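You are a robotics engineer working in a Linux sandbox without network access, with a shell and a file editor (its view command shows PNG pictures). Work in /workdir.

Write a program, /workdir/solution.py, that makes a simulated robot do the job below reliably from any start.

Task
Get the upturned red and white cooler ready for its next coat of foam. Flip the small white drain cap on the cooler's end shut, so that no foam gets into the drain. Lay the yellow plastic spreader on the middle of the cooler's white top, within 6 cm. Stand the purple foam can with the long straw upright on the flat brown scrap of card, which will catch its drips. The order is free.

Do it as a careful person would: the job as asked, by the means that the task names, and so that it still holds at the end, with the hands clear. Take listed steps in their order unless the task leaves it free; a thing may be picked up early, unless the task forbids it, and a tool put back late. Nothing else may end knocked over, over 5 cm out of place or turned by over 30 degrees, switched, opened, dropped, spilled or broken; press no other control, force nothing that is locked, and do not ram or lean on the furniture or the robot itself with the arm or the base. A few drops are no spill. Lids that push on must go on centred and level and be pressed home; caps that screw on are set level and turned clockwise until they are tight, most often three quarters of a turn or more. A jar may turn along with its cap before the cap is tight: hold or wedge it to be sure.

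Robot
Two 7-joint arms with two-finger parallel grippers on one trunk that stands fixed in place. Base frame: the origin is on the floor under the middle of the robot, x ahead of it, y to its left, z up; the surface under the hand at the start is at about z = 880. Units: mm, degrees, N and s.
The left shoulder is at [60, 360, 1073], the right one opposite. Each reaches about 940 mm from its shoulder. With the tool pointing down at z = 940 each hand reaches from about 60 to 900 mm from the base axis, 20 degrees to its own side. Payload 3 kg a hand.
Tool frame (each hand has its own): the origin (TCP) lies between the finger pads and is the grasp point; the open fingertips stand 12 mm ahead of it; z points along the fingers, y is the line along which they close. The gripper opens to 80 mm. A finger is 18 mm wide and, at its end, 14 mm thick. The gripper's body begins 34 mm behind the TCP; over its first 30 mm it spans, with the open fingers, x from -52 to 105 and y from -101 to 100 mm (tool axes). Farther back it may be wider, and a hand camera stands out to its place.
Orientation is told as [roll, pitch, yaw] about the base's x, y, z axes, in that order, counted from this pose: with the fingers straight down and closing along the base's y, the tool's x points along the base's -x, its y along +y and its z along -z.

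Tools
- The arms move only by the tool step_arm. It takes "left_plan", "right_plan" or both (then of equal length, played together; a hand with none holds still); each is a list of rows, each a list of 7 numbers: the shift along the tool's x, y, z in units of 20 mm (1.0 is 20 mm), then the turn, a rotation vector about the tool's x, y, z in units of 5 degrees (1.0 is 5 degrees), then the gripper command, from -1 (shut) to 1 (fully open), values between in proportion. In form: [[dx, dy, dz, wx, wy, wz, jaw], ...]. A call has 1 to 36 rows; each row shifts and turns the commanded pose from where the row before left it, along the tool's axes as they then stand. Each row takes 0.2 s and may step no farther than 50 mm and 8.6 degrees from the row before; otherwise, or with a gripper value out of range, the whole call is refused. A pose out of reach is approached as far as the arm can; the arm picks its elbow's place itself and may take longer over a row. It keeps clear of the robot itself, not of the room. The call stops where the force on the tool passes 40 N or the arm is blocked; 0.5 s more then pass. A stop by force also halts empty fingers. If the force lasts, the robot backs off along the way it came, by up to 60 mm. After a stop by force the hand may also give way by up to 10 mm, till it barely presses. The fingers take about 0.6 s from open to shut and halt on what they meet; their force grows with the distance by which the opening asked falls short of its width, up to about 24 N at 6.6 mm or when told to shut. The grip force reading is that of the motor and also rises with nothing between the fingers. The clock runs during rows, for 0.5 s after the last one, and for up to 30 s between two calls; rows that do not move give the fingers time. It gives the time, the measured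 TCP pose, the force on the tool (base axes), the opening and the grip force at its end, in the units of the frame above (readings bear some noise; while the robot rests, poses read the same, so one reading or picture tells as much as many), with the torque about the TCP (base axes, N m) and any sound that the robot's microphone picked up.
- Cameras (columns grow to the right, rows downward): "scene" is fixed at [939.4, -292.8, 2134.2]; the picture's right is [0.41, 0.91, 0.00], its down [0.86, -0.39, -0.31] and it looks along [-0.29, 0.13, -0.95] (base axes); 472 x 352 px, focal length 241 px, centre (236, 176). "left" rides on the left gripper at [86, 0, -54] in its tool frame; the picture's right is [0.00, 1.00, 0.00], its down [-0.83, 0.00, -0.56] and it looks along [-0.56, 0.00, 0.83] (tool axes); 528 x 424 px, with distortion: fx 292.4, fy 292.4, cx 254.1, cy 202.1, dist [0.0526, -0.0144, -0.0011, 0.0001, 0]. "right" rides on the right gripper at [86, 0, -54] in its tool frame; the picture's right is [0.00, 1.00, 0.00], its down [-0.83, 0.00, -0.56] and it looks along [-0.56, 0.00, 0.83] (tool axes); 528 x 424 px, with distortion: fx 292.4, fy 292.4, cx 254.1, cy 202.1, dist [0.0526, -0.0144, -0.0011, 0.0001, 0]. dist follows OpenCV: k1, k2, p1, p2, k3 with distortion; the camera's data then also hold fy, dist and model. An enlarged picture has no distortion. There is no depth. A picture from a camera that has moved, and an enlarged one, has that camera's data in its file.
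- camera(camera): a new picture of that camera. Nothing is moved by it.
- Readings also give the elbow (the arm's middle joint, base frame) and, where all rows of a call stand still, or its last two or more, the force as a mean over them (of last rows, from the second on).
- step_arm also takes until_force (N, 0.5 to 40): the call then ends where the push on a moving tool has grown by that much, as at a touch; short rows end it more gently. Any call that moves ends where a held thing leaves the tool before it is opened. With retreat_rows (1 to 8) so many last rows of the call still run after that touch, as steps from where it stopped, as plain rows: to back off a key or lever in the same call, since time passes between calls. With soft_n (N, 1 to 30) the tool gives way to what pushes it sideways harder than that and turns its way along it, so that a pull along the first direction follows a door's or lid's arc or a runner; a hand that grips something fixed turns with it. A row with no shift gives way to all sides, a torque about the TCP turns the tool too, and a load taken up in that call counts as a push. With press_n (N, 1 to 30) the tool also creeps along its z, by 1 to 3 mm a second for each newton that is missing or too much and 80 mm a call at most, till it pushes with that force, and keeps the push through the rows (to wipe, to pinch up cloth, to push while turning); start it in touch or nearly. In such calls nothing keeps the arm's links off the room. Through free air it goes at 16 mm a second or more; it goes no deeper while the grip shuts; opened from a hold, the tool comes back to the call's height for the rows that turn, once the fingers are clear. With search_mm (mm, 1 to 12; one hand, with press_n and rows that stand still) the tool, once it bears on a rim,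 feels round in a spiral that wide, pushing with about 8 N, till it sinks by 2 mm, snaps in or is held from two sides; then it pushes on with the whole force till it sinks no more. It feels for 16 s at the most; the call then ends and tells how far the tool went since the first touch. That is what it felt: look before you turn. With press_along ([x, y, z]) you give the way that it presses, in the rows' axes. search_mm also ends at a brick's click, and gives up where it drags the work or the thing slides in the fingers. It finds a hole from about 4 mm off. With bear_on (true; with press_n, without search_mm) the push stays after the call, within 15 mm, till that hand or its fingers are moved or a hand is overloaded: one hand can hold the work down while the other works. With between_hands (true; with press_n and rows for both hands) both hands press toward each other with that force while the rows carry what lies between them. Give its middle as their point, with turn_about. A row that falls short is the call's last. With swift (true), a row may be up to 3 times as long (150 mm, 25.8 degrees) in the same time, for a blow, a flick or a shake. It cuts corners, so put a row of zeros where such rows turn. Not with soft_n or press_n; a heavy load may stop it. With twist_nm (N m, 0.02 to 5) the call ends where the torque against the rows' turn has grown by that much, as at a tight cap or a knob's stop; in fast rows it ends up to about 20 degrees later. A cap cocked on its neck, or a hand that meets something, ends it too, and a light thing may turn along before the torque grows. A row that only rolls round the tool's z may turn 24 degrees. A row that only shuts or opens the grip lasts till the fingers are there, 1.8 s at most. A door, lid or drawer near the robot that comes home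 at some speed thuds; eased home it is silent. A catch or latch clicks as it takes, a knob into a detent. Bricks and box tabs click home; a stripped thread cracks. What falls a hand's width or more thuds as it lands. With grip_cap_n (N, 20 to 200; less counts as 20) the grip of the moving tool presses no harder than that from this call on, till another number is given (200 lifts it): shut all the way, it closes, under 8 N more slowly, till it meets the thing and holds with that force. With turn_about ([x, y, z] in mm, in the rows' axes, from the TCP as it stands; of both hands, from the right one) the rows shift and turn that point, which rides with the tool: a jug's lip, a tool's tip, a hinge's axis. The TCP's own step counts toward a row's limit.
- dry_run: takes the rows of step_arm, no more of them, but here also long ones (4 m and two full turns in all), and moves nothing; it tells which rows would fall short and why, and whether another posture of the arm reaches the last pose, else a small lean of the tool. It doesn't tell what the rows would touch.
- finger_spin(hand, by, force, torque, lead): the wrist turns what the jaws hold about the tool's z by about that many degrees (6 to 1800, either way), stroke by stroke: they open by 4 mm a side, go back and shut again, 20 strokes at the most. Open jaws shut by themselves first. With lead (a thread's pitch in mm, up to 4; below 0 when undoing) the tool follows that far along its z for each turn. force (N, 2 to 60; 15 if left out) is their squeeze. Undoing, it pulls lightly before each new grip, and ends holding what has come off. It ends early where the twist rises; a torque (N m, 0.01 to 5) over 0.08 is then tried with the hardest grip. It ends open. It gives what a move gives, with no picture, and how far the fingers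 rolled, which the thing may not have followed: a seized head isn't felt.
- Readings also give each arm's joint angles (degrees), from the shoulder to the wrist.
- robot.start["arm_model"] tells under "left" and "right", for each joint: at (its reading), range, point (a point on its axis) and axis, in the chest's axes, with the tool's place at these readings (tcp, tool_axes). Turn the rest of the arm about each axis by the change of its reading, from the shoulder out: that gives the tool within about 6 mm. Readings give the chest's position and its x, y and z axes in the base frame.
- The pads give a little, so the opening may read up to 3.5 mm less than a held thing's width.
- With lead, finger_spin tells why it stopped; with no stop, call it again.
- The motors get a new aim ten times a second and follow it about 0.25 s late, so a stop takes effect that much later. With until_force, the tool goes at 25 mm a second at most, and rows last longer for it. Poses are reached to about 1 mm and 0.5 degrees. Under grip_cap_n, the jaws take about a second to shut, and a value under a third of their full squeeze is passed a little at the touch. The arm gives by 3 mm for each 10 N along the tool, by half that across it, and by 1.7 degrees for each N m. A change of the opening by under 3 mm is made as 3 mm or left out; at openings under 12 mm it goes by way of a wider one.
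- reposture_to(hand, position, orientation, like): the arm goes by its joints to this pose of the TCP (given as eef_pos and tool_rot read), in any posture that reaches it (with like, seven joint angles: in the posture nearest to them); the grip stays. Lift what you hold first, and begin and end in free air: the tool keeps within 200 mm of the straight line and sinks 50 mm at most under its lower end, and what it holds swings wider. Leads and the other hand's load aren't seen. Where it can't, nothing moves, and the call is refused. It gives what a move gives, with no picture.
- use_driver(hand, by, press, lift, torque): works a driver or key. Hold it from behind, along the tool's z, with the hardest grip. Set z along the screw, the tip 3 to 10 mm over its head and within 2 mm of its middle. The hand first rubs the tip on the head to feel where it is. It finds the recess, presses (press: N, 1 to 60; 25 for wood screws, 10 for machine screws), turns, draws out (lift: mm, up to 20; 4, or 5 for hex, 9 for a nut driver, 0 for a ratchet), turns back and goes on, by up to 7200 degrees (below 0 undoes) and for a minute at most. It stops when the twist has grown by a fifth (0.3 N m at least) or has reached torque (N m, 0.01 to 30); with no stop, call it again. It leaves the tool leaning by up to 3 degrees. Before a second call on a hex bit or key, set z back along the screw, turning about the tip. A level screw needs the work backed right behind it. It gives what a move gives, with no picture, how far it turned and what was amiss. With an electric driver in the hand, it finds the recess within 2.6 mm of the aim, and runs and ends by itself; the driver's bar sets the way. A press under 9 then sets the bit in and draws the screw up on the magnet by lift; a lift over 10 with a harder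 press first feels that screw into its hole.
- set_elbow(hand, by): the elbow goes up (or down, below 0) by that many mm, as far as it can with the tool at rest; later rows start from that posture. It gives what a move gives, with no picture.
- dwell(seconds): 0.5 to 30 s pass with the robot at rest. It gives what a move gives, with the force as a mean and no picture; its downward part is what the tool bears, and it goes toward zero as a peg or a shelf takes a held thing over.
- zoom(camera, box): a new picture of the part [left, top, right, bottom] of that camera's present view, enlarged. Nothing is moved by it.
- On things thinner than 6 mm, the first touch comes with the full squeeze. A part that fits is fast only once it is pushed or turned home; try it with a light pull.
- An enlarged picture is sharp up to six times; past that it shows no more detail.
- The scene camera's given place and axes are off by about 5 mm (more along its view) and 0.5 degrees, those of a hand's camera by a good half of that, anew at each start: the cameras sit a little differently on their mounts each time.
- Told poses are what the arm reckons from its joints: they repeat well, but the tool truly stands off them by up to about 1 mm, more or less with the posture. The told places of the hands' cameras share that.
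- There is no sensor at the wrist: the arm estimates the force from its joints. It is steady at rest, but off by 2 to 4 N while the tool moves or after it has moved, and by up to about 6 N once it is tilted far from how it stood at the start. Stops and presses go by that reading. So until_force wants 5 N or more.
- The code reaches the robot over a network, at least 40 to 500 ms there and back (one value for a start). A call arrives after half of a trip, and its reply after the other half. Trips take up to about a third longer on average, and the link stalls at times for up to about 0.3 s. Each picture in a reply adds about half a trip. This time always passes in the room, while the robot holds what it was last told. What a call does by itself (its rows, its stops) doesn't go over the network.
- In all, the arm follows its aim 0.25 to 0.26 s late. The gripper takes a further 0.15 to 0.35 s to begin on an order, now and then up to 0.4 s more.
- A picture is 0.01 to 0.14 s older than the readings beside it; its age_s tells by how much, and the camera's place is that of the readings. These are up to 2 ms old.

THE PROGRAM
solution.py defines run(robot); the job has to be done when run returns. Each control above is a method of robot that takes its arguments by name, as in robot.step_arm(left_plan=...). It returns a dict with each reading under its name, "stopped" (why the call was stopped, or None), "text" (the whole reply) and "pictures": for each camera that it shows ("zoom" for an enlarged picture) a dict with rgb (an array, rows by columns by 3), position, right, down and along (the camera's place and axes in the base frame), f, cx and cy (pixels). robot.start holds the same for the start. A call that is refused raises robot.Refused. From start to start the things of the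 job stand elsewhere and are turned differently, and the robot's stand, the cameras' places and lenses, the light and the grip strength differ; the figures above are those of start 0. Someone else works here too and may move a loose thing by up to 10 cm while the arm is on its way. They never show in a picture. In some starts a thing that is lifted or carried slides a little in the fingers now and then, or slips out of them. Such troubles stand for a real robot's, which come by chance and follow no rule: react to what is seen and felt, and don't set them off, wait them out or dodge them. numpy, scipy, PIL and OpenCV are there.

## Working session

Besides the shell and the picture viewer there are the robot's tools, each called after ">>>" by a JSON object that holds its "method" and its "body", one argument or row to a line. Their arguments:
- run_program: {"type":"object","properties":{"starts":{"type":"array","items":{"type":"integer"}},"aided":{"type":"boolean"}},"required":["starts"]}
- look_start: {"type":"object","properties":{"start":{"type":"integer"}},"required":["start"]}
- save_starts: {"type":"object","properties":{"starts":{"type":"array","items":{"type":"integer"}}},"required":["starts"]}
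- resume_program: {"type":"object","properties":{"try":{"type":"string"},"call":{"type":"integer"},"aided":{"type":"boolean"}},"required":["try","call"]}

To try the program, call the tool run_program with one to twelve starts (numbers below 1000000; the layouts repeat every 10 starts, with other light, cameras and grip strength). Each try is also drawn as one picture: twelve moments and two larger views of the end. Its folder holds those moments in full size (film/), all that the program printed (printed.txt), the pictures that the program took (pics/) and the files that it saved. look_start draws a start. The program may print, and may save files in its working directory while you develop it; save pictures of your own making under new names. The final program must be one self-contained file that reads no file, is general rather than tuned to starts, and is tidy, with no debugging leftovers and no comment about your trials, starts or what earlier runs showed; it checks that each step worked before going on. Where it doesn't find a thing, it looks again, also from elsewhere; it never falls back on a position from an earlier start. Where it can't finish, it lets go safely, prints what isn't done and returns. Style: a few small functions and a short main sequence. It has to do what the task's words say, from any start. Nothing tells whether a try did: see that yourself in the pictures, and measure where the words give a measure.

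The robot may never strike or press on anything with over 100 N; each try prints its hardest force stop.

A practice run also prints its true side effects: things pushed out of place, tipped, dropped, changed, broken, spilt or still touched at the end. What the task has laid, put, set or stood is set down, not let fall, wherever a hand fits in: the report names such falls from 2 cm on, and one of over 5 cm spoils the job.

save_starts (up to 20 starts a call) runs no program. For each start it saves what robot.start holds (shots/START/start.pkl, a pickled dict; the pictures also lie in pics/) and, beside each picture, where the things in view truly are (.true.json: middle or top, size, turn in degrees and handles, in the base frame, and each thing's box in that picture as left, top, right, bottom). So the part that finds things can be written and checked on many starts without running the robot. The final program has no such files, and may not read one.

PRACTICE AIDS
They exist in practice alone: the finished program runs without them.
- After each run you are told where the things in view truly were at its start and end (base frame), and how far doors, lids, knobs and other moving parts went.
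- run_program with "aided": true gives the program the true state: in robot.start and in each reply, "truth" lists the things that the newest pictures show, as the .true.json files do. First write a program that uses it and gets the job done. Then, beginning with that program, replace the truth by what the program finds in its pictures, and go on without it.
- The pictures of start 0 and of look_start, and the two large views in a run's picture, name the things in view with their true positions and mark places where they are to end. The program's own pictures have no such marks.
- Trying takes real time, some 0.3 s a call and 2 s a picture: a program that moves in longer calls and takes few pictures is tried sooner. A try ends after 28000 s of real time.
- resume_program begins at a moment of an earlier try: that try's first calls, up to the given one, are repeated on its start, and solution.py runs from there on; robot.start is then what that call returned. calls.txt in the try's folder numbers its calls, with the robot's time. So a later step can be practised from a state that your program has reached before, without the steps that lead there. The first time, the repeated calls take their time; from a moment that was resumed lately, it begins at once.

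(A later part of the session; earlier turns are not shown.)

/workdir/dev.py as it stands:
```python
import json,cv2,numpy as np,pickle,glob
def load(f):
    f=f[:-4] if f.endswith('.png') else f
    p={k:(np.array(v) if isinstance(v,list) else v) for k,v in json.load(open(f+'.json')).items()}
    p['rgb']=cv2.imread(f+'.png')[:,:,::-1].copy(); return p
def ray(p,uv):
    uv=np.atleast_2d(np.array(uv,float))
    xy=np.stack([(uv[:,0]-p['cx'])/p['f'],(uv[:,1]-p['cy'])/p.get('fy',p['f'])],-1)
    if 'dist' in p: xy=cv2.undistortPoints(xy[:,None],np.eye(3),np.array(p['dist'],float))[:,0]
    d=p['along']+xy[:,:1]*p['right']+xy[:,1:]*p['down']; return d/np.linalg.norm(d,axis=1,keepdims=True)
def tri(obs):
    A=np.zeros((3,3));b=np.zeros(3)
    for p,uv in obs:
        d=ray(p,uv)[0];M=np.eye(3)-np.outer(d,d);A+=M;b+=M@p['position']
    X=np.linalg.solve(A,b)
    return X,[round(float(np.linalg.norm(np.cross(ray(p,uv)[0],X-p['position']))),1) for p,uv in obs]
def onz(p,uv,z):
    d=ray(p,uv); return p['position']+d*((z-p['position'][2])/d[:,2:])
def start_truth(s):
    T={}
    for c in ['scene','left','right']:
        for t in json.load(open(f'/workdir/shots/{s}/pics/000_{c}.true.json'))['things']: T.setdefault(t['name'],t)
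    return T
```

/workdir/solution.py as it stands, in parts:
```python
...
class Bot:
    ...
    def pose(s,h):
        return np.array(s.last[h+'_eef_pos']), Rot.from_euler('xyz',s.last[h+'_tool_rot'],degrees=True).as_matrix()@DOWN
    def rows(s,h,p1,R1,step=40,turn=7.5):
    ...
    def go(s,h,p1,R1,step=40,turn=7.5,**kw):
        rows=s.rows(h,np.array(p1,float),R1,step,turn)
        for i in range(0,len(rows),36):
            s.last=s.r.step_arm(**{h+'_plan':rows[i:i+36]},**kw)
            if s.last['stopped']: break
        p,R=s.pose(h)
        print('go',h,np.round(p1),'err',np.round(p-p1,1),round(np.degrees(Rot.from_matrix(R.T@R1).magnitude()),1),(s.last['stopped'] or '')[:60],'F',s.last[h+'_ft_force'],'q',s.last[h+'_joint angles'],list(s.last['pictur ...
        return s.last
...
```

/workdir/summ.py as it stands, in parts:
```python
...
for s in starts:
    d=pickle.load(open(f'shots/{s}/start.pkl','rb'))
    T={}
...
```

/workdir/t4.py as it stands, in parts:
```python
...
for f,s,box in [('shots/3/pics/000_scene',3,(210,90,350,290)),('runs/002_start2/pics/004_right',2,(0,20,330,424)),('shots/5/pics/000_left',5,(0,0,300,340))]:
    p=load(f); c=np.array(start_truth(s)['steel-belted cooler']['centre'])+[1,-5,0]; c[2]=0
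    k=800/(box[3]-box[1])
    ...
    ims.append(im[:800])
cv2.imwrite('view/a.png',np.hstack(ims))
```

```bash
cd /workdir
mkdir -p src; cat > src/a_head.py <<'E'
"""Shut the cooler's drain cap, lay the spreader on the cooler, stand the foam can on the card.

Things are found by fitting their outlines to the pictures. Moves are chosen by following many
possible hand paths with a model of the arm and taking the one with the most room.
Lengths are in mm, angles in degrees, poses are 4 x 4 matrices in the base frame.
"""
import itertools
import warnings

import cv2
import numpy as np
from scipy.spatial.transform import Rotation

E
cat > src/b_geo.py <<'E'
# ---------------------------------------------------------------- geometry

def shift(x=0.0, y=0.0, z=0.0):
    """Poses that only shift; the arguments may be arrays."""
    offset = np.stack(np.broadcast_arrays(x, y, z), -1)
    pose = np.tile(np.eye(4), offset.shape[:-1] + (1, 1))
    pose[..., :3, 3] = offset
    return pose


def turn(axis, angle):
    """Poses that only turn about the axis 'x', 'y' or 'z'; the angle may be an array."""
    angle = np.radians(angle)
    i, j = {"x": (1, 2), "y": (2, 0), "z": (0, 1)}[axis]
    pose = shift(np.zeros(np.shape(angle)))
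    pose[..., i, i] = pose[..., j, j] = np.cos(angle)
    pose[..., j, i], pose[..., i, j] = np.sin(angle), -np.sin(angle)
    return pose


def on_table(place):
    """Poses for rows of (x, y, yaw)."""
    place = np.asarray(place, float)
    return shift(place[..., 0], place[..., 1], TABLE) @ turn("z", place[..., 2])


def carry(pose, points):
    """Points given in a pose's frame, in the frame that the pose is given in."""
    return np.asarray(points, float) @ np.swapaxes(pose[..., :3, :3], -1, -2) + pose[..., None, :3, 3]


def twist(a, b):
    """The rotation vectors (radians, base axes) that turn poses a into poses b."""
    return Rotation.from_matrix(b[..., :3, :3] @ np.swapaxes(a[..., :3, :3], -1, -2)).as_rotvec()


def combos(*choices):
    """Every combination of the choices, one per row."""
    return np.stack(np.meshgrid(*choices, indexing="ij"), -1).reshape(-1, len(choices)).astype(float)


def rounded(half_x, half_y, radius):
    """The corners of a rounded rectangle, counter-clockwise."""
    angle = np.radians(np.linspace(0, 90, 7) + np.arange(0, 360, 90)[:, None])
    centres = np.array([(1, 1), (-1, 1), (-1, -1), (1, -1)]) * (half_x - radius, half_y - radius)
    return (centres[:, None] + radius * np.stack([np.cos(angle), np.sin(angle)], -1)).reshape(-1, 2)


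def outline(corners, z, count):
    """Evenly spread points on a flat counter-clockwise polygon, and the outward normals there."""
    ring = np.array([*corners, corners[0]], float)
    run = np.r_[0, np.cumsum(np.linalg.norm(np.diff(ring, axis=0), axis=1))]
    at = (np.arange(count) + 0.5) * run[-1] / count
    here, ahead = (np.array([np.interp(s, run, c) for c in ring.T]) for s in (at, at + 0.01))
    dx, dy = (ahead - here) / np.linalg.norm(ahead - here, axis=0)
    return np.c_[here.T, np.full(count, z)], np.c_[dy, -dx, np.zeros(count)]


E
cat > src/d_view.py <<'E'
# ---------------------------------------------------------------- pictures

class View:
    """A picture without distortion, as logarithmic colour ratios; hidden pixels are NaN."""

    def __init__(self, picture, mount_error=0.0):
        lens = np.array([[picture["f"], 0, picture["cx"] - 0.5],
                         [0, picture.get("fy", picture["f"]), picture["cy"] - 0.5], [0, 0, 1]])
        rgb = cv2.GaussianBlur(np.asarray(picture["rgb"], np.float32), (0, 0), 0.7)
        if "dist" in picture:
            rgb = cv2.undistort(rgb, lens, np.asarray(picture["dist"], float))
        self.eye = np.asarray(picture["position"], float) + mount_error
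        self.focal = picture["f"]
        axes = np.array([picture["right"], picture["down"], picture["along"]], float)
        self.matrix = lens @ np.c_[axes, -axes @ self.eye]
        red, green, blue = np.moveaxis(np.log(rgb + 6), -1, 0)
        self.tones = {"red": red - green, "yellow": green - blue, "light": green,
                      "green": 2 * green - red - blue, "grey": np.minimum(blue - red, -0.2)}
        self.hidden = np.zeros(green.shape, np.uint8)

    def pixels(self, poses, points):
        """Columns, rows and depths of the points for each of the poses."""
        points = np.c_[points, np.ones(len(points))].T.astype(np.float32)
        u, v, depth = np.moveaxis((self.matrix @ poses).astype(np.float32) @ points, -2, 0)
        scale = np.maximum(depth, 1e-3)
        return u / scale, v / scale, depth

    def hide(self, points):
        """Rule out the convex hull of some points, as far as they lie before the camera."""
        u, v, depth = self.pixels(np.eye(4), points)
        corners = np.c_[u, v][depth > 5]
        if len(corners) > 2:
            cv2.fillConvexPoly(self.hidden, cv2.convexHull(corners.astype(np.int32)), 1)

    def sample(self, tone, poses, points):
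        u, v, depth = self.pixels(poses, points)
        image = np.where(self.hidden, np.float32("nan"), self.tones[tone])
        u = np.where(depth > 5, np.clip(u, -9, 9999), -9).astype(np.float32)
        return cv2.remap(image, u, np.clip(v, -9, 9999), cv2.INTER_LINEAR, borderValue=float("nan"))

    def edge(self, tone, poses, shape, reach, full):
        """How much higher a tone is inside an outline than outside, from -1 to 1; 0 where unseen."""
        points, normals = shape
        step = self.sample(tone, poses, points - reach * normals) - self.sample(tone, poses, points + reach * normals)
        return np.nan_to_num(np.clip(step / full, -1, 1))


def search(score, centre, span, step, rounds=9):
    """The best parameters within centre +- span, and their score(parameters, scale): coarse to fine."""
    tries = combos(*(c + np.arange(-(s // d), s // d + 1) * d for c, s, d in zip(centre, span, step)))
    around = combos(*[(-1, 0, 1)] * len(step)) * step
    for scale in 0.7 ** np.arange(rounds):
        scores = np.concatenate([score(part, scale) for part in np.array_split(tries, 1 + len(tries) // 20000)])
        best = tries[np.argsort(-scores)[:max(3, int(40 * scale ** 2))]]
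        tries = np.unique((best[:, None] + around * scale / 2).reshape(-1, len(step)), axis=0)
    return best[0], scores.max()


E
cat > t7.py <<'E'
TABLE=880.
for f in ('a_head','b_geo','d_view'): exec(open(f'src/{f}.py').read())
from dev import *
np.set_printoptions(suppress=True,precision=1,linewidth=170)
from scipy.optimize import minimize
DOWN=np.diag([-1.,1,-1,1])
def tool(d,h):
    T=np.eye(4);T[:3,:3]=Rotation.from_euler('xyz',d[h+'_tool_rot'],degrees=True).as_matrix();T=T@DOWN;T[:3,3]=d[h+'_eef_pos'];return T
# finger edges, tool frame
def seg(a,b,n,k):
    return np.linspace(a,b,k), np.tile(np.array(n,float),(k,1))
parts=[seg((9,41,12),(9,53,12),(0,0,1),8),seg((9,54.6,11),(9,55.2,-2),(0,1,0),6),seg((9,49.8,11),(9,50.2,-2),(0,1,0),6),seg((9,42,-3.1),(9,49,-3.1),(0,0,-1),5),seg((-9,41.5,-3),(-9,48,-3),(-1,0,0),5)]
P=np.concatenate([p for p,_ in parts]);N=np.concatenate([n for _,n in parts])
shape=(np.r_[P,P*(1,-1,1)],np.r_[N,N*(1,-1,1)])
out=[];ims=[]
for s in range(20):
    d=pickle.load(open(f'shots/{s}/start.pkl','rb'))
    for h in('left','right'):
        v=View(d['pictures'][h]);T=tool(d,h)
        def score(p,sc): return np.abs(v.edge('light',T@shift(*-p.T),shape,max(.5,1.5*sc),.8)).mean(1)
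        p,sco=search(score,(0,0,0),(7,7,7),(1.,1.,1.),8)
        out.append([*p,sco*10]); 
        im=cv2.undistort(d['pictures'][h]['rgb'],np.array([[v.focal,0,d['pictures'][h]['cx']-.5],[0,v.focal,d['pictures'][h]['cy']-.5],[0,0,1]]),d['pictures'][h]['dist'])[:,:,::-1]
        u,w,_=v.pixels(T@shift(*-p),shape[0]); im=cv2.resize(im,None,fx=3,fy=3,interpolation=cv2.INTER_CUBIC)
        for a,b in zip(u,w): cv2.circle(im,(int((a+.5)*3),int((b+.5)*3)),1,(0,0,255),-1)
        ims.append(np.hstack([im[800:1130,240:480],im[800:1130,1050:1290]]))
out=np.array(out);print(np.hstack([out[::2],out[1::2]]));print(out.mean(0),out.std(0))
cv2.imwrite('view/a.png',np.vstack([np.hstack(ims[i:i+3]) for i in (0,3,6)]))
E
time python3 t7.py
```

```text
[[ 2.2 -2.4  3.3  7.1  0.1 -0.2 -2.4  7.9]
 [ 5.3  0.8  0.   7.2  2.3 -0.7  0.1  8. ]
 [-0.   0.2 -0.9  6.6  0.4 -3.5 -2.5  5.9]
 [ 1.7  0.2  1.1  7.7  3.5  0.5 -0.5  7.4]
 [-0.6  0.8  1.3  6.6  4.8 -0.4 -2.6  8.7]
 [ 3.6 -1.4 -0.7  7.4  0.4  0.6 -0.3  7.8]
 [ 3.5  0.7  0.3  7.5  2.5 -0.6 -5.4  9.6]
 [ 2.7 -1.2 -1.4  7.5  2.6  0.3  4.3  7.7]
 [ 1.7 -0.5  2.9  7.3  0.7  3.8  2.   6.9]
 [ 4.5  0.7 -2.5  7.3  0.8  0.7  1.2  8.9]
 [ 2.8 -1.9 -0.1  7.  -1.2  2.6  1.   6.1]
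 [-1.7  0.   1.8  7.3  3.  -0.2 -2.4  8.3]
 [ 2.  -2.7 -0.7  7.4  0.1  0.3  3.4  7.8]
 [ 0.3 -1.1  2.   8.   1.8  1.9  2.2  7.3]
 [ 2.6  1.6 -0.3  7.7  4.5 -1.9 -1.2  8.2]
 [ 3.2  1.   1.5  7.5  5.8  0.5 -2.4  7. ]
 [-0.4  1.4  2.3  7.4  2.9  0.7  0.7  8.4]
 [ 0.6 -2.3  4.1  7.6  3.2 -3.3  3.6  8.3]
 [ 4.   0.7  1.4  7.4 -0.2  2.4  7.   6.9]
 [ 3.  -1.8  0.5  6.9  1.  -0.8  1.4  8.5]]
[ 2.  -0.1  0.6  7.5] [1.8 1.6 2.3 0.7]
real	0m2.946s
user	0m2.839s
sys	0m0.482s
```

View /workdir/view/a.png

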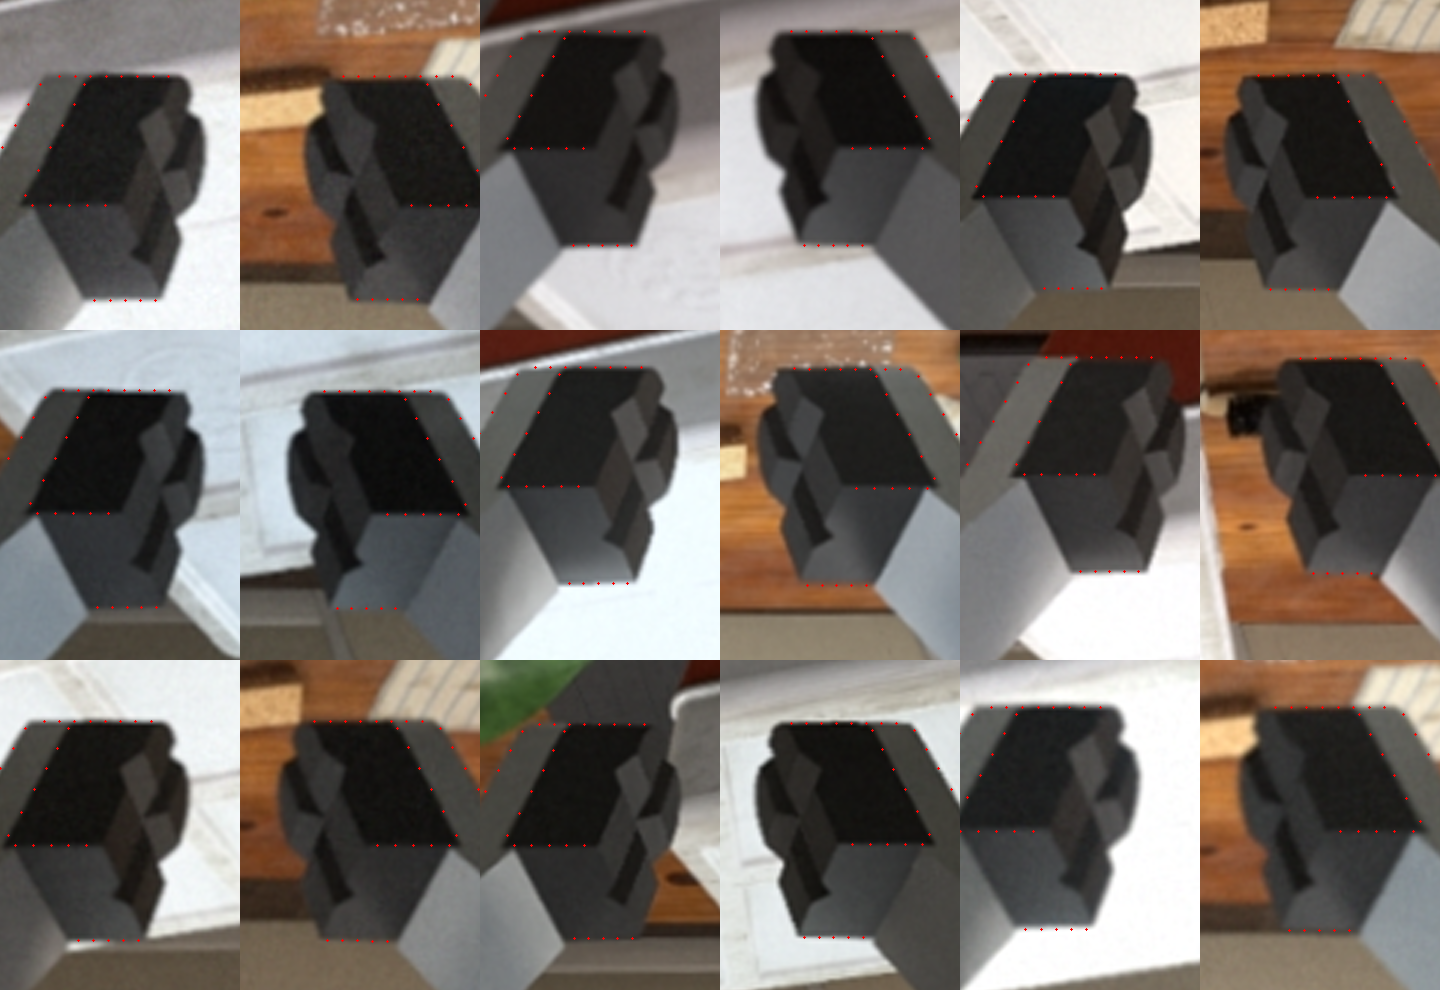

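```bash
cd /workdir; cat >> dev.py <<'E'
def tool(d,h):
    from scipy.spatial.transform import Rotation
    T=np.eye(4);T[:3,:3]=Rotation.from_euler('xyz',d[h+'_tool_rot'],degrees=True).as_matrix();T=T@np.diag([-1.,1,-1,1]);T[:3,3]=d[h+'_eef_pos'];return T
def shown(pic):
    im=pic['rgb'][:,:,::-1].copy()
    if 'dist' in pic: im=cv2.undistort(im,np.array([[pic['f'],0,pic['cx']-.5],[0,pic.get('fy',pic['f']),pic['cy']-.5],[0,0,1]]),np.array(pic['dist'],float))
    return im
def dots(im,v,T,P,col=(0,255,0),k=1):
    u,w,d=v.pixels(T,P)
    for a,b,c in zip(u,w,d):
        if c>5 and abs(a)<3000 and abs(b)<3000: cv2.circle(im,(int((a+.5)*k),int((b+.5)*k)),1,col,-1)
E
cat > t8.py <<'E'
TABLE=880.
for f in ('a_head','b_geo','d_view'): exec(open(f'src/{f}.py').read())
from dev import *
np.set_printoptions(suppress=True,precision=1,linewidth=170)
# cooler frame: x away from robot (yaw 16), y along the length toward the drain end
V=[]
for s in range(20):
    d=pickle.load(open(f'shots/{s}/start.pkl','rb')); c=start_truth(s)['steel-belted cooler']['centre']
    for h in('left','right','scene'):
        v=View(d['pictures'][h])
        if h!='scene':
            T=tool(d,h)
            for sg in(1,-1): v.hide(carry(T,combos((-12,12),(36*sg,60*sg),(-34,14))));v.hide(carry(T,combos((-12,12),(45*sg,72*sg),(-34,-3))))
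        V.append((h,v,on_table((c[0]+1,c[1]-5,16))))
def line(kind,pos,z):
    k=np.linspace(-1,1,20)
    if kind=='front': return np.c_[0*k-pos,k*240,0*k+z],np.array([-1,0,0.])
    if kind=='back': return np.c_[0*k+pos,k*240,0*k+z],np.array([1,0,0.])
    if kind=='left': return np.c_[k*120,0*k+pos,0*k+z],np.array([0,1,0.])
    if kind=='right': return np.c_[k*120,0*k-pos,0*k+z],np.array([0,-1,0.])
def fit(name,kind,tone,sign,cams,poss,zs,nz):
    best=[]
    for z in zs:
        sc=[]
        for pos in poss:
            P,n=line(kind,pos,z); N=np.tile(n+[0,0,nz],(len(P),1)) 
            sc.append(np.mean([sign*v.edge(tone,T[None],(P,N),2.5,.5).mean() for h,v,T in V if h in cams]))
        best.append((round(max(sc),2),z,int(poss[np.argmax(sc)])))
    print(name,kind,sorted(best)[::-1][:3])
fit('red low','front','red',1,('left','right'),np.arange(160,184,2),range(20,60,5),-1)
fit('rim','front','red',-1,('left','right'),np.arange(160,184,2),range(200,240,5),-1)
fit('rim','left','red',-1,('left','scene'),np.arange(276,298,2),range(200,240,5),-1)
for k,c,r in [('back',('left','right'),(140,170)),('back',('scene',),(140,170)),('left',('scene',),(255,285)),('right',('scene',),(255,285)),('front',('scene',),(140,175))]:
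    fit('top',k,'grey',1,c,np.arange(*r,2),(305,310,314),1)
E
time python3 t8.py
```

```text
red low front [(np.float32(0.58), 50, 168), (np.float32(0.58), 45, 166), (np.float32(0.56), 55, 170)]
rim front [(np.float32(0.66), 220, 170), (np.float32(0.66), 215, 168), (np.float32(0.63), 225, 174)]
rim left [(np.float32(0.51), 230, 290), (np.float32(0.51), 225, 290), (np.float32(0.51), 220, 288)]
top back [(np.float32(0.09), 314, 144), (np.float32(0.09), 310, 152), (np.float32(0.08), 305, 160)]
top back [(np.float32(0.15), 314, 164), (np.float32(0.15), 310, 166), (np.float32(0.15), 305, 166)]
top left [(np.float32(0.36), 305, 281), (np.float32(0.35), 310, 279), (np.float32(0.34), 314, 277)]
top right [(np.float32(0.22), 314, 259), (np.float32(0.21), 310, 259), (np.float32(0.21), 305, 261)]
top front [(np.float32(0.28), 305, 158), (np.float32(0.26), 314, 154), (np.float32(0.26), 310, 156)]
real	0m17.484s
user	0m16.977s
sys	0m0.768s
```

```bash
cd /workdir; cat > t9.py <<'E'
TABLE=880.
for f in ('a_head','b_geo','d_view'): exec(open(f'src/{f}.py').read())
from dev import *
ims=[]
for f in ['runs/004_start0/pics/018_right','runs/004_start0/pics/023_left','runs/004_start0/pics/026_left']:
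    p=load(f); v=View(p); im=cv2.resize(shown(p),None,fx=3,fy=3,interpolation=cv2.INTER_CUBIC); T=on_table((629,290,8+180))
    for z,r,c in [(0,33,(0,255,0)),(45,33,(255,255,0)),(190,33,(0,255,255)),(213,15,(0,0,255))]:
        dots(im,v,T,outline(rounded(r,r,r),z,24)[0],c,3)
    dots(im,v,T,np.linspace((0,0,250),(90.6,0,338),12),(255,0,255),3)
    dots(im,v,T,np.array([(-30,0,230),(0,0,230),(30,0,230)]),(255,255,255),3)
    u,w,_=v.pixels(T,np.array([(0,0,150.)])); x=int(np.clip(u[0]*3-260,0,1584-520)); ims.append(im[60:1140,x:x+520])
cv2.imwrite('view/a.png',np.hstack(ims))
E
python3 t9.py
```

```text
(no output)
```

View /workdir/view/a.png

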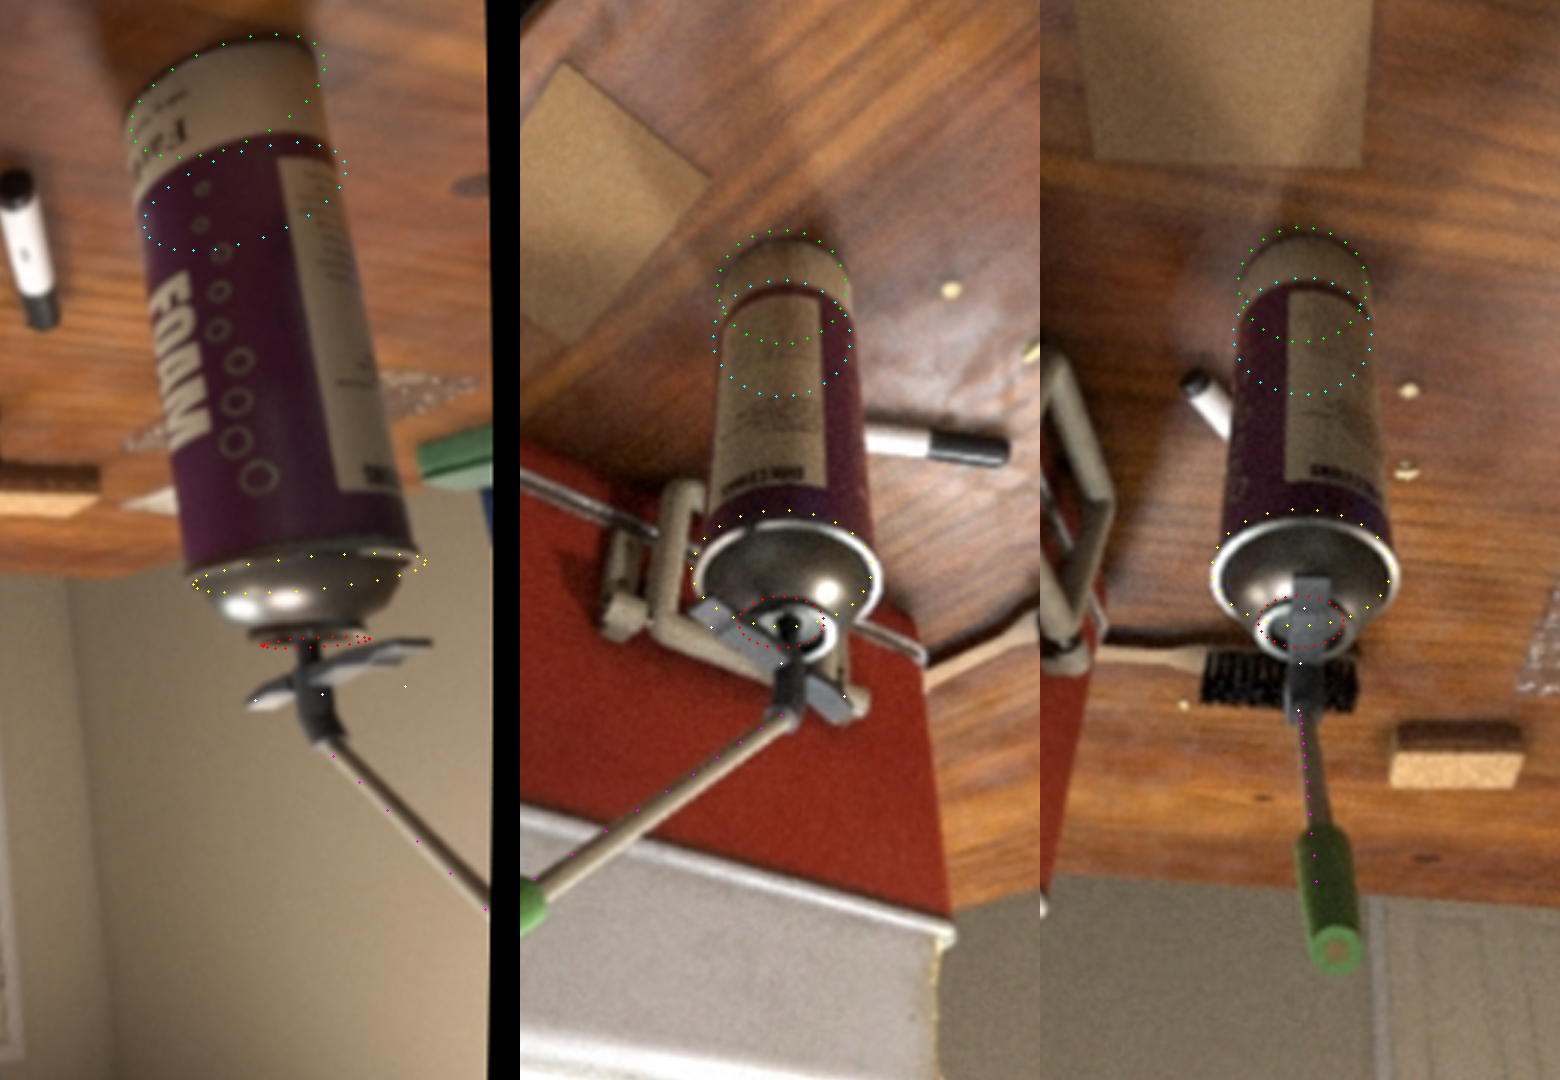

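```bash
cd /workdir
cat > src/a_head.py <<'E'
"""Shut the cooler's drain cap, lay the spreader on the cooler, stand the foam can on the card.

Things are found by fitting their outlines to the pictures. Moves are chosen by following many
possible hand paths with a model of the arm and taking the one with the most room.
Lengths are in mm, angles in degrees, poses are 4 x 4 matrices in the base frame.
"""
import warnings

import cv2
import numpy as np
from scipy.spatial.transform import Rotation

TABLE = 880.0


E
cat > src/c_shapes.py <<'E'
# ---------------------------------------------------------------- the things, in their own frames

# Cooler: x points away from the robot, y along the cooler toward its drain end, z up from the table.
COOLER_HEIGHT = 314.0
COOLER_TOP = outline(rounded(153, 263, 20), 311, 48)
COOLER_RIM = outline(rounded(170, 287, 28), 220, 48)
COOLER_FOOT = outline(rounded(168, 285, 28), 48, 48)
COOLER_BLOCKS = np.array([(166, 280, 314, 20), (173, 289, 232, 24),      # half sizes, height, corner radius
                          (85, 316, 135, 5), (181, 210, 50, 5)], float)
# Drain: origin on the cap's hinge, x into the wall, z along the hinge; the shut cap points along -y.
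DRAIN = shift(-183, 257.5, 250) @ turn("y", 14)
SPOUT = shift(0, -14) @ turn("y", -90)                                   # z out of the spout
SPREADER_SIDE = np.array([(-76.5, 9), (-72, 13.5), (-60, 17.5), (-30, 15), (2, 12), (14, 15.5), (22, 29),
                          (31, 34), (76.5, 38.5)])
SPREADER = outline(np.r_[SPREADER_SIDE * (1, -1), SPREADER_SIDE[::-1]], 3, 56)
CARD = outline([(60, -40), (60, 40), (-60, 40), (-60, -40)], 2.5, 40)
CAN_RADIUS = 33.0
STRAW = np.linspace((0, 0, 250), (104, 0, 352), 9)                       # its last points are the green tip


def circle(radius, z, count=24):
    return outline(rounded(radius, radius, radius), z, count)


def finger_edges():
    """Edges of the open fingers that the hand's camera sees, in the tool frame."""
    edges = [((7, 41, 11.4), (7, 53, 11.4), (0, 0, 1)), ((7, 54.6, 10.4), (7, 55.2, -2.6), (0, 1, 0)),
             ((7, 49.8, 10.4), (7, 50.2, -2.6), (0, 1, 0)), ((7, 42, -3.7), (7, 49, -3.7), (0, 0, -1)),
             ((-11, 41.5, -3.6), (-11, 48, -3.6), (-1, 0, 0))]
    points = np.concatenate([np.linspace(a, b, 6) for a, b, _ in edges])
    normals = np.repeat([normal for *_, normal in edges], 6, 0)
    return np.r_[points, points * (1, -1, 1)], np.r_[normals, normals * (1, -1, 1)]


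E
python3 - <<'E'
s=open('/workdir/src/d_view.py').read()
s=s.replace('''                      "green": 2 * green - red - blue, "grey": np.minimum(blue - red, -0.2)}''','''                      "green": 2 * green - red - blue, "grey": np.minimum(blue - red, -0.2),
                      "purple": np.minimum(red - green, 0.3 + blue - green)}''')
s=s.replace('''

def search(''','''
    def border(self, poses, shape, reach):
        """How much the colours differ across an outline, from 0 to 1."""
        return np.mean([np.abs(self.edge(tone, poses, shape, reach, full))
                        for tone, full in (("red", 0.3), ("yellow", 0.3), ("light", 0.6))], 0)

    def share(self, tone, poses, points, low, high):
        """The share of the points at which a tone has risen from low to high."""
        return np.nan_to_num(np.clip((self.sample(tone, poses, points) - low) / (high - low), 0, 1)).mean(-1)


def search(''')
open('/workdir/src/d_view.py','w').write(s)
E
cat > src/e_find.py <<'E'
# ---------------------------------------------------------------- finding things

def find_mount_error(views, tools):
    """How far a hand's camera sits off its told place (tool axes), from where it sees the fingers."""
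    edges = finger_edges()

    def score(error, scale):
        return np.mean([np.abs(view.edge("light", tool @ shift(*-error.T), edges, max(0.5, 1.5 * scale), 0.8)).mean(1)
                        for view, tool in zip(views, tools)], 0)
    error, fit = search(score, (0, 0, 0), (8, 8, 8), (1, 1, 1))
    return error if fit > 0.45 else np.zeros(3)


def find_cooler(views, near=None):
    """The cooler's (x, y, yaw) by its white top and red wall, and how well that fits."""
    coarse = 40 if near is None else 8

    def score(place, scale):
        poses, reach = on_table(place), max(3, coarse * scale)
        fit = np.mean([view.edge(tone, poses, shape, reach, 0.5).mean(1) for view in views for tone, shape in
                       (("grey", COOLER_TOP), ("grey", COOLER_RIM), ("red", COOLER_FOOT))], 0)
        return fit if near is None else fit - 1e-4 * np.abs((place - near) * (1, 1, 5)).sum(1)
    if near is None:
        return search(score, (750, -50, 0), (400, 440, 80), (40, 40, 8), rounds=12)
    return search(score, near, (24, 24, 3), (8, 8, 1.5))


def find_spreader(views, centre, span, height=0.0):
    """The (x, y, yaw) of the spreader lying at a height over the table, and how well it fits."""
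    body = np.array([(-60, 8, 6), (-40, 0, 6), (-15, 0, 6), (10, 0, 4), (40, 22, 2), (40, -22, 2), (65, 25, 2),
                     (65, -25, 2)])

    def score(place, scale):
        poses = shift(z=height) @ on_table(place)
        return np.max([view.edge("green", poses, SPREADER, max(1.5, 10 * scale), 0.4).mean(1)
                       * view.share("green", poses, body, 0.1, 0.4) * view.share("red", poses, body, -0.1, 0.0)
                       for view in views], 0)
    return search(score, (*centre[:2], 0), (*span, 180), (14, 14, 15), rounds=11)


def find_card(views, centre, span):
    """The card's (x, y, yaw): a plain rectangle that is less red than the wood round it."""
    body = np.c_[combos((-48, -16, 16, 48), (-28, 0, 28)), np.full(12, 2.5)]

    def score(place, scale):
        poses = on_table(place)
        fits = np.array([view.edge("green", poses, CARD, max(2.5, 8 * scale), 0.1).mean(1)
                         * view.share("red", poses, body, 0.0, 0.15) ** 0.5 for view in views])
        return (fits.max(0) + fits.mean(0)) / 2
    return search(score, (*centre[:2], 0), (*span, 90), (10, 10, 12), rounds=10)


def find_can(views, centre, span):
    """The standing can's (x, y) by its purple body and its outline, and how well that fits."""
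    angle = np.radians(np.linspace(-70, 70, 8))
    arc = CAN_RADIUS * np.c_[np.cos(angle), np.sin(angle), 0 * angle]
    up = np.tile((0, 0, 1.0), (len(arc), 1))
    body = np.concatenate([arc + up * z for z in (70, 120, 175)])
    flanks = np.c_[np.zeros(16), combos((-1, 1), np.linspace(15, 180, 8))]

    def fit(view, place, reach):
        toward = view.eye[:2] - place
        poses = on_table(np.c_[place, np.degrees(np.arctan2(toward[:, 1], toward[:, 0]))])
        sine = CAN_RADIUS / max(60, np.linalg.norm(view.eye[:2] - centre[:2]))
        sides = flanks * (0, CAN_RADIUS / np.sqrt(1 - sine ** 2), 1), flanks * (0, 1, 0)
        ends = np.r_[arc + up * 45, arc + up * 186], np.r_[-up, up]
        return (view.share("purple", poses, body, 0.25, 0.45) + view.border(poses, sides, reach).mean(1)
                + view.edge("purple", poses, ends, 2 * reach, 0.3).mean(1)
                + 0.3 * view.border(poses, (arc, -up), 2 * reach).mean(1)) / 3.3

    def score(place, scale):
        fits = np.array([fit(view, place, max(1.2, 8 * scale)) for view in views])
        return (fits.max(0) + fits.mean(0)) / 2
    return search(score, centre[:2], span, (10, 10), rounds=11)


def find_straw(views, can):
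    """The yaw toward which the can's straw leans, by its green tip, and how well that fits."""
    yaws = np.arange(-180.0, 180.0)
    poses = shift(*can[:2], TABLE) @ turn("z", yaws)
    tip = np.linspace(STRAW[-3], STRAW[-1], 5)[1:]
    fits = np.sum([view.share("green", poses, tip, 0.3, 0.6) * (1 - view.share("red", poses, tip, -0.1, 0.1))
                   for view in views], 0)
    fits = np.mean([np.roll(fits, k) for k in range(-2, 3)], 0)
    return yaws[fits.argmax()], fits.max()


E
cat > t10.py <<'E'
import sys,time
for f in ('a_head','b_geo','c_shapes','d_view','e_find'): exec(open(f'src/{f}.py').read())
from dev import *
np.set_printoptions(suppress=True,precision=1,linewidth=200)
w=lambda a,m=360:(a+m/2)%m-m/2
for s in range(20):
    d=pickle.load(open(f'shots/{s}/start.pkl','rb')); tr=start_truth(s); t0=time.time()
    V=[View(d['pictures']['scene'])]
    for h in('left','right'):
        T=tool(d,h); e=find_mount_error([View(d['pictures'][h])],[T]); v=View(d['pictures'][h],T[:3,:3]@e)
        for sg in(1,-1): v.hide(carry(T,combos((-12,12),(36*sg,60*sg),(-34,14))));v.hide(carry(T,combos((-12,12),(45*sg,72*sg),(-34,-3))))
        V.append(v)
    c0,f0=find_cooler(V); c,f=find_cooler(V[1:],c0); C=np.r_[np.array(tr['steel-belted cooler']['centre'][:2])+(1,-5),16]
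    for v in V: v.hide(carry(on_table(c),np.r_[COOLER_TOP[0],COOLER_RIM[0],COOLER_FOOT[0]]))
    t1=time.time()
    sp,fs=find_spreader(V,(480,-200),(250,300)); S=tr['plastic spreader']; t2=time.time()
    cd,fc=find_card(V,(480,250),(250,300)); D=tr['scrap card'];t3=time.time()
    cn,fn=find_can(V,np.array((480,250)),(300,400)); N=tr['expanding foam can']
    y,fy=find_straw(V,cn);t4=time.time()
    print(s,'cool',c0-C,c-C,f'{f0:.2f} {f:.2f}','| sp',np.r_[sp[:2]-S['centre'][:2],w(sp[2]-S['yaw'])],f'{fs:.2f}','| card',np.r_[cd[:2]-D['centre'][:2],w(cd[2]-D['yaw'],180)],f'{fc:.2f}','| can',cn-N['centre'][:2],f'{fn:.2f}',w(y-N['yaw']-180),f'{fy:.2f}',np.diff([t0,t1,t2,t3,t4]) if s==0 else '')
E
time python3 t10.py
```

```text
0 cool [ 0.8 -1.8 -0.1] [ 1.  -1.3 -0.1] 0.16 0.21 | sp [-3.1  5.6 -2.4] 0.46 | card [ 0.   1.9 -2.5] 0.33 | can [ 3.9 -1.3] 0.20 1.0 1.43 [0.6 0.5 0.4 0.4]
1 cool [0.5 3.  0.3] [1.2 1.7 0.4] 0.19 0.21 | sp [3.8 2.5 0.4] 0.79 | card [ -73.4 -382.6   25.5] 0.57 | can [17.2 -1.7] 0.19 -1.0 0.77 
2 cool [-3.   1.   0.3] [-3.   1.4  0.3] 0.15 0.19 | sp [-4.4  2.  -0.1] 0.46 | card [-1.   2.2 -1.3] 0.61 | can [0.  4.2] 0.31 -3.0 1.35 
3 cool [-3.6  1.   0. ] [-2.4  0.4 -0.1] 0.19 0.24 | sp [-2.9 -1.8 -0.3] 0.56 | card [-0.5 -2.2  0.1] 0.62 | can [-1.3 -7.5] 0.20 -1.0 0.67 
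4 cool [-0.5  1.2  0.1] [-0.5  1.2  0.1] 0.16 0.21 | sp [-0.7  2.  -0.5] 0.63 | card [-0.4  0.6 -1.8] 0.47 | can [-0.3  1. ] 0.18 2.0 0.80 
5 cool [-4.   0.2 -0.4] [-1.9  0.8 -0. ] 0.18 0.18 | sp [-1.2  1.2 -1.7] 0.46 | card [ 1.5 -3.4 -3. ] 0.52 | can [-34.  128.7] 0.18 31.0 0.09 
6 cool [-2.8  4.2  0.2] [-2.4  3.4  0.2] 0.22 0.19 | sp [ 2.1 -1.7 -1. ] 0.64 | card [-4.7 -0.3 -0.5] 0.59 | can [ 5.3 -4.4] 0.21 3.0 1.05 
7 cool [-1.5  2.3 -0.3] [0.2 1.7 0.2] 0.13 0.19 | sp [0.5 5.9 2.6] 0.69 | card [  24.4 -337.7  -88.7] 0.43 | can [-14.1 103.7] 0.17 33.0 0.39 
8 cool [ 1.9  5.5 -0.1] [ 2.4  4.  -0.3] 0.16 0.18 | sp [-1.9 -1.   2.7] 0.48 | card [ 22.9  18.2 -87.2] 0.37 | can [ 5.1 -1.4] 0.30 1.0 0.64 
9 cool [-1.7  1.8  0.4] [ 0.5 -1.4  0.7] 0.18 0.19 | sp [ 0.1  0.4 -0.2] 0.69 | card [-0.  -0.5 -1.4] 0.50 | can [4. 2.] 0.12 -3.0 0.98 
10 cool [1.6 0.5 0.1] [0.  3.5 0.3] 0.18 0.23 | sp [-0.2  6.5 -2.1] 0.51 | card [ 2.4  1.9 -0.9] 0.37 | can [4.9 2. ] 0.28 5.0 1.21 
11 cool [0.1 4.3 0.4] [-1.4  2.4  0.3] 0.19 0.21 | sp [-2.   0.6  0.4] 0.57 | card [-0.7 -1.3 -1.2] 0.65 | can [0.  1.1] 0.29 -4.0 0.87 
12 cool [-0.6  4.6  0.2] [-0.1  3.2  0.1] 0.17 0.20 | sp [ 0.5  3.5 -0.9] 0.51 | card [-1.9  0.5  0.4] 0.68 | can [-0.4  0.1] 0.17 -1.0 0.78 
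13 cool [0.7 2.4 0.5] [-0.4  1.4  0.2] 0.18 0.22 | sp [-1.6  1.5  0.4] 0.54 | card [ 1.  -0.5 -1.9] 0.65 | can [ 41.5 222.9] 0.13 -73.0 0.00 
14 cool [-0.3 -1.   0.1] [-0.8 -1.9  0.3] 0.16 0.20 | sp [ 0.5 -1.7  0.3] 0.55 | card [-1.7 -3.2 -0.3] 0.51 | can [-6.2  5.5] 0.17 -1.0 1.11 
15 cool [-0.1  4.7  0. ] [-0.6  4.2 -0.1] 0.14 0.18 | sp [-2.5 -1.8 -0.5] 0.51 | card [ 2.3  0.8 -3.3] 0.47 | can [-0.3 -2.1] 0.18 2.0 1.02 
16 cool [-1.9 -0.6 -0.3] [-1.4  1.4 -0.1] 0.21 0.20 | sp [-2.7 -1.8 -1.1] 0.67 | card [-0.3  1.4 -1.6] 0.59 | can [  5.8 157.1] 0.16 -66.0 1.00 
17 cool [0.8 3.6 0.3] [1.  2.5 0.2] 0.17 0.20 | sp [4.2 2.5 2.2] 0.72 | card [-1.9  0.1 -2.4] 0.50 | can [-0.1 91.9] 0.10 25.0 0.06 
18 cool [-0.4  3.8  0.4] [0.  4.  0.3] 0.16 0.19 | sp [ 0.6 -0.8  2.5] 0.55 | card [ 1.5 -1.9  3.2] 0.43 | can [ 2.2 -0.5] 0.34 3.0 0.86 
19 cool [-0.2  2.  -0.3] [ 1.8  2.3 -0.2] 0.17 0.20 | sp [-0.7  1.4 -0.9] 0.70 | card [ 2.1  0.6 -1. ] 0.52 | can [-51.2 111.8] 0.12 19.0 0.47 
real	0m41.905s
user	0m43.576s
sys	0m2.117s
```

```bash
cd /workdir; cat > t11.py <<'E'
for f in ('a_head','b_geo','c_shapes','d_view','e_find'): exec(open(f'src/{f}.py').read())
from dev import *
rows=[]
for s in (5,7,13,17,19,1):
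    d=pickle.load(open(f'shots/{s}/start.pkl','rb')); tr=start_truth(s); row=[]
    for h in('scene','left','right'):
        v=View(d['pictures'][h]); u,w,_=v.pixels(np.eye(4),np.array([tr['expanding foam can']['centre']])); im=shown(d['pictures'][h])
        half=40 if h=='scene' else 70
        M=np.float32([[85/half,0,85-u[0]*85/half],[0,85/half,85-w[0]*85/half]])
        row.append(cv2.warpAffine(im,M,(170,170)))
        for t,lo,hi in(('purple',-.4,.6),('grey',-1.2,-.2)):
            g=np.clip((v.tones[t]-lo)/(hi-lo)*255,0,255).astype(np.uint8); row.append(cv2.warpAffine(cv2.applyColorMap(g,cv2.COLORMAP_JET),M,(170,170)))
    rows.append(np.hstack(row))
cv2.imwrite('view/a.png',np.vstack(rows))
E
python3 t11.py
```

```text
(no output)
```

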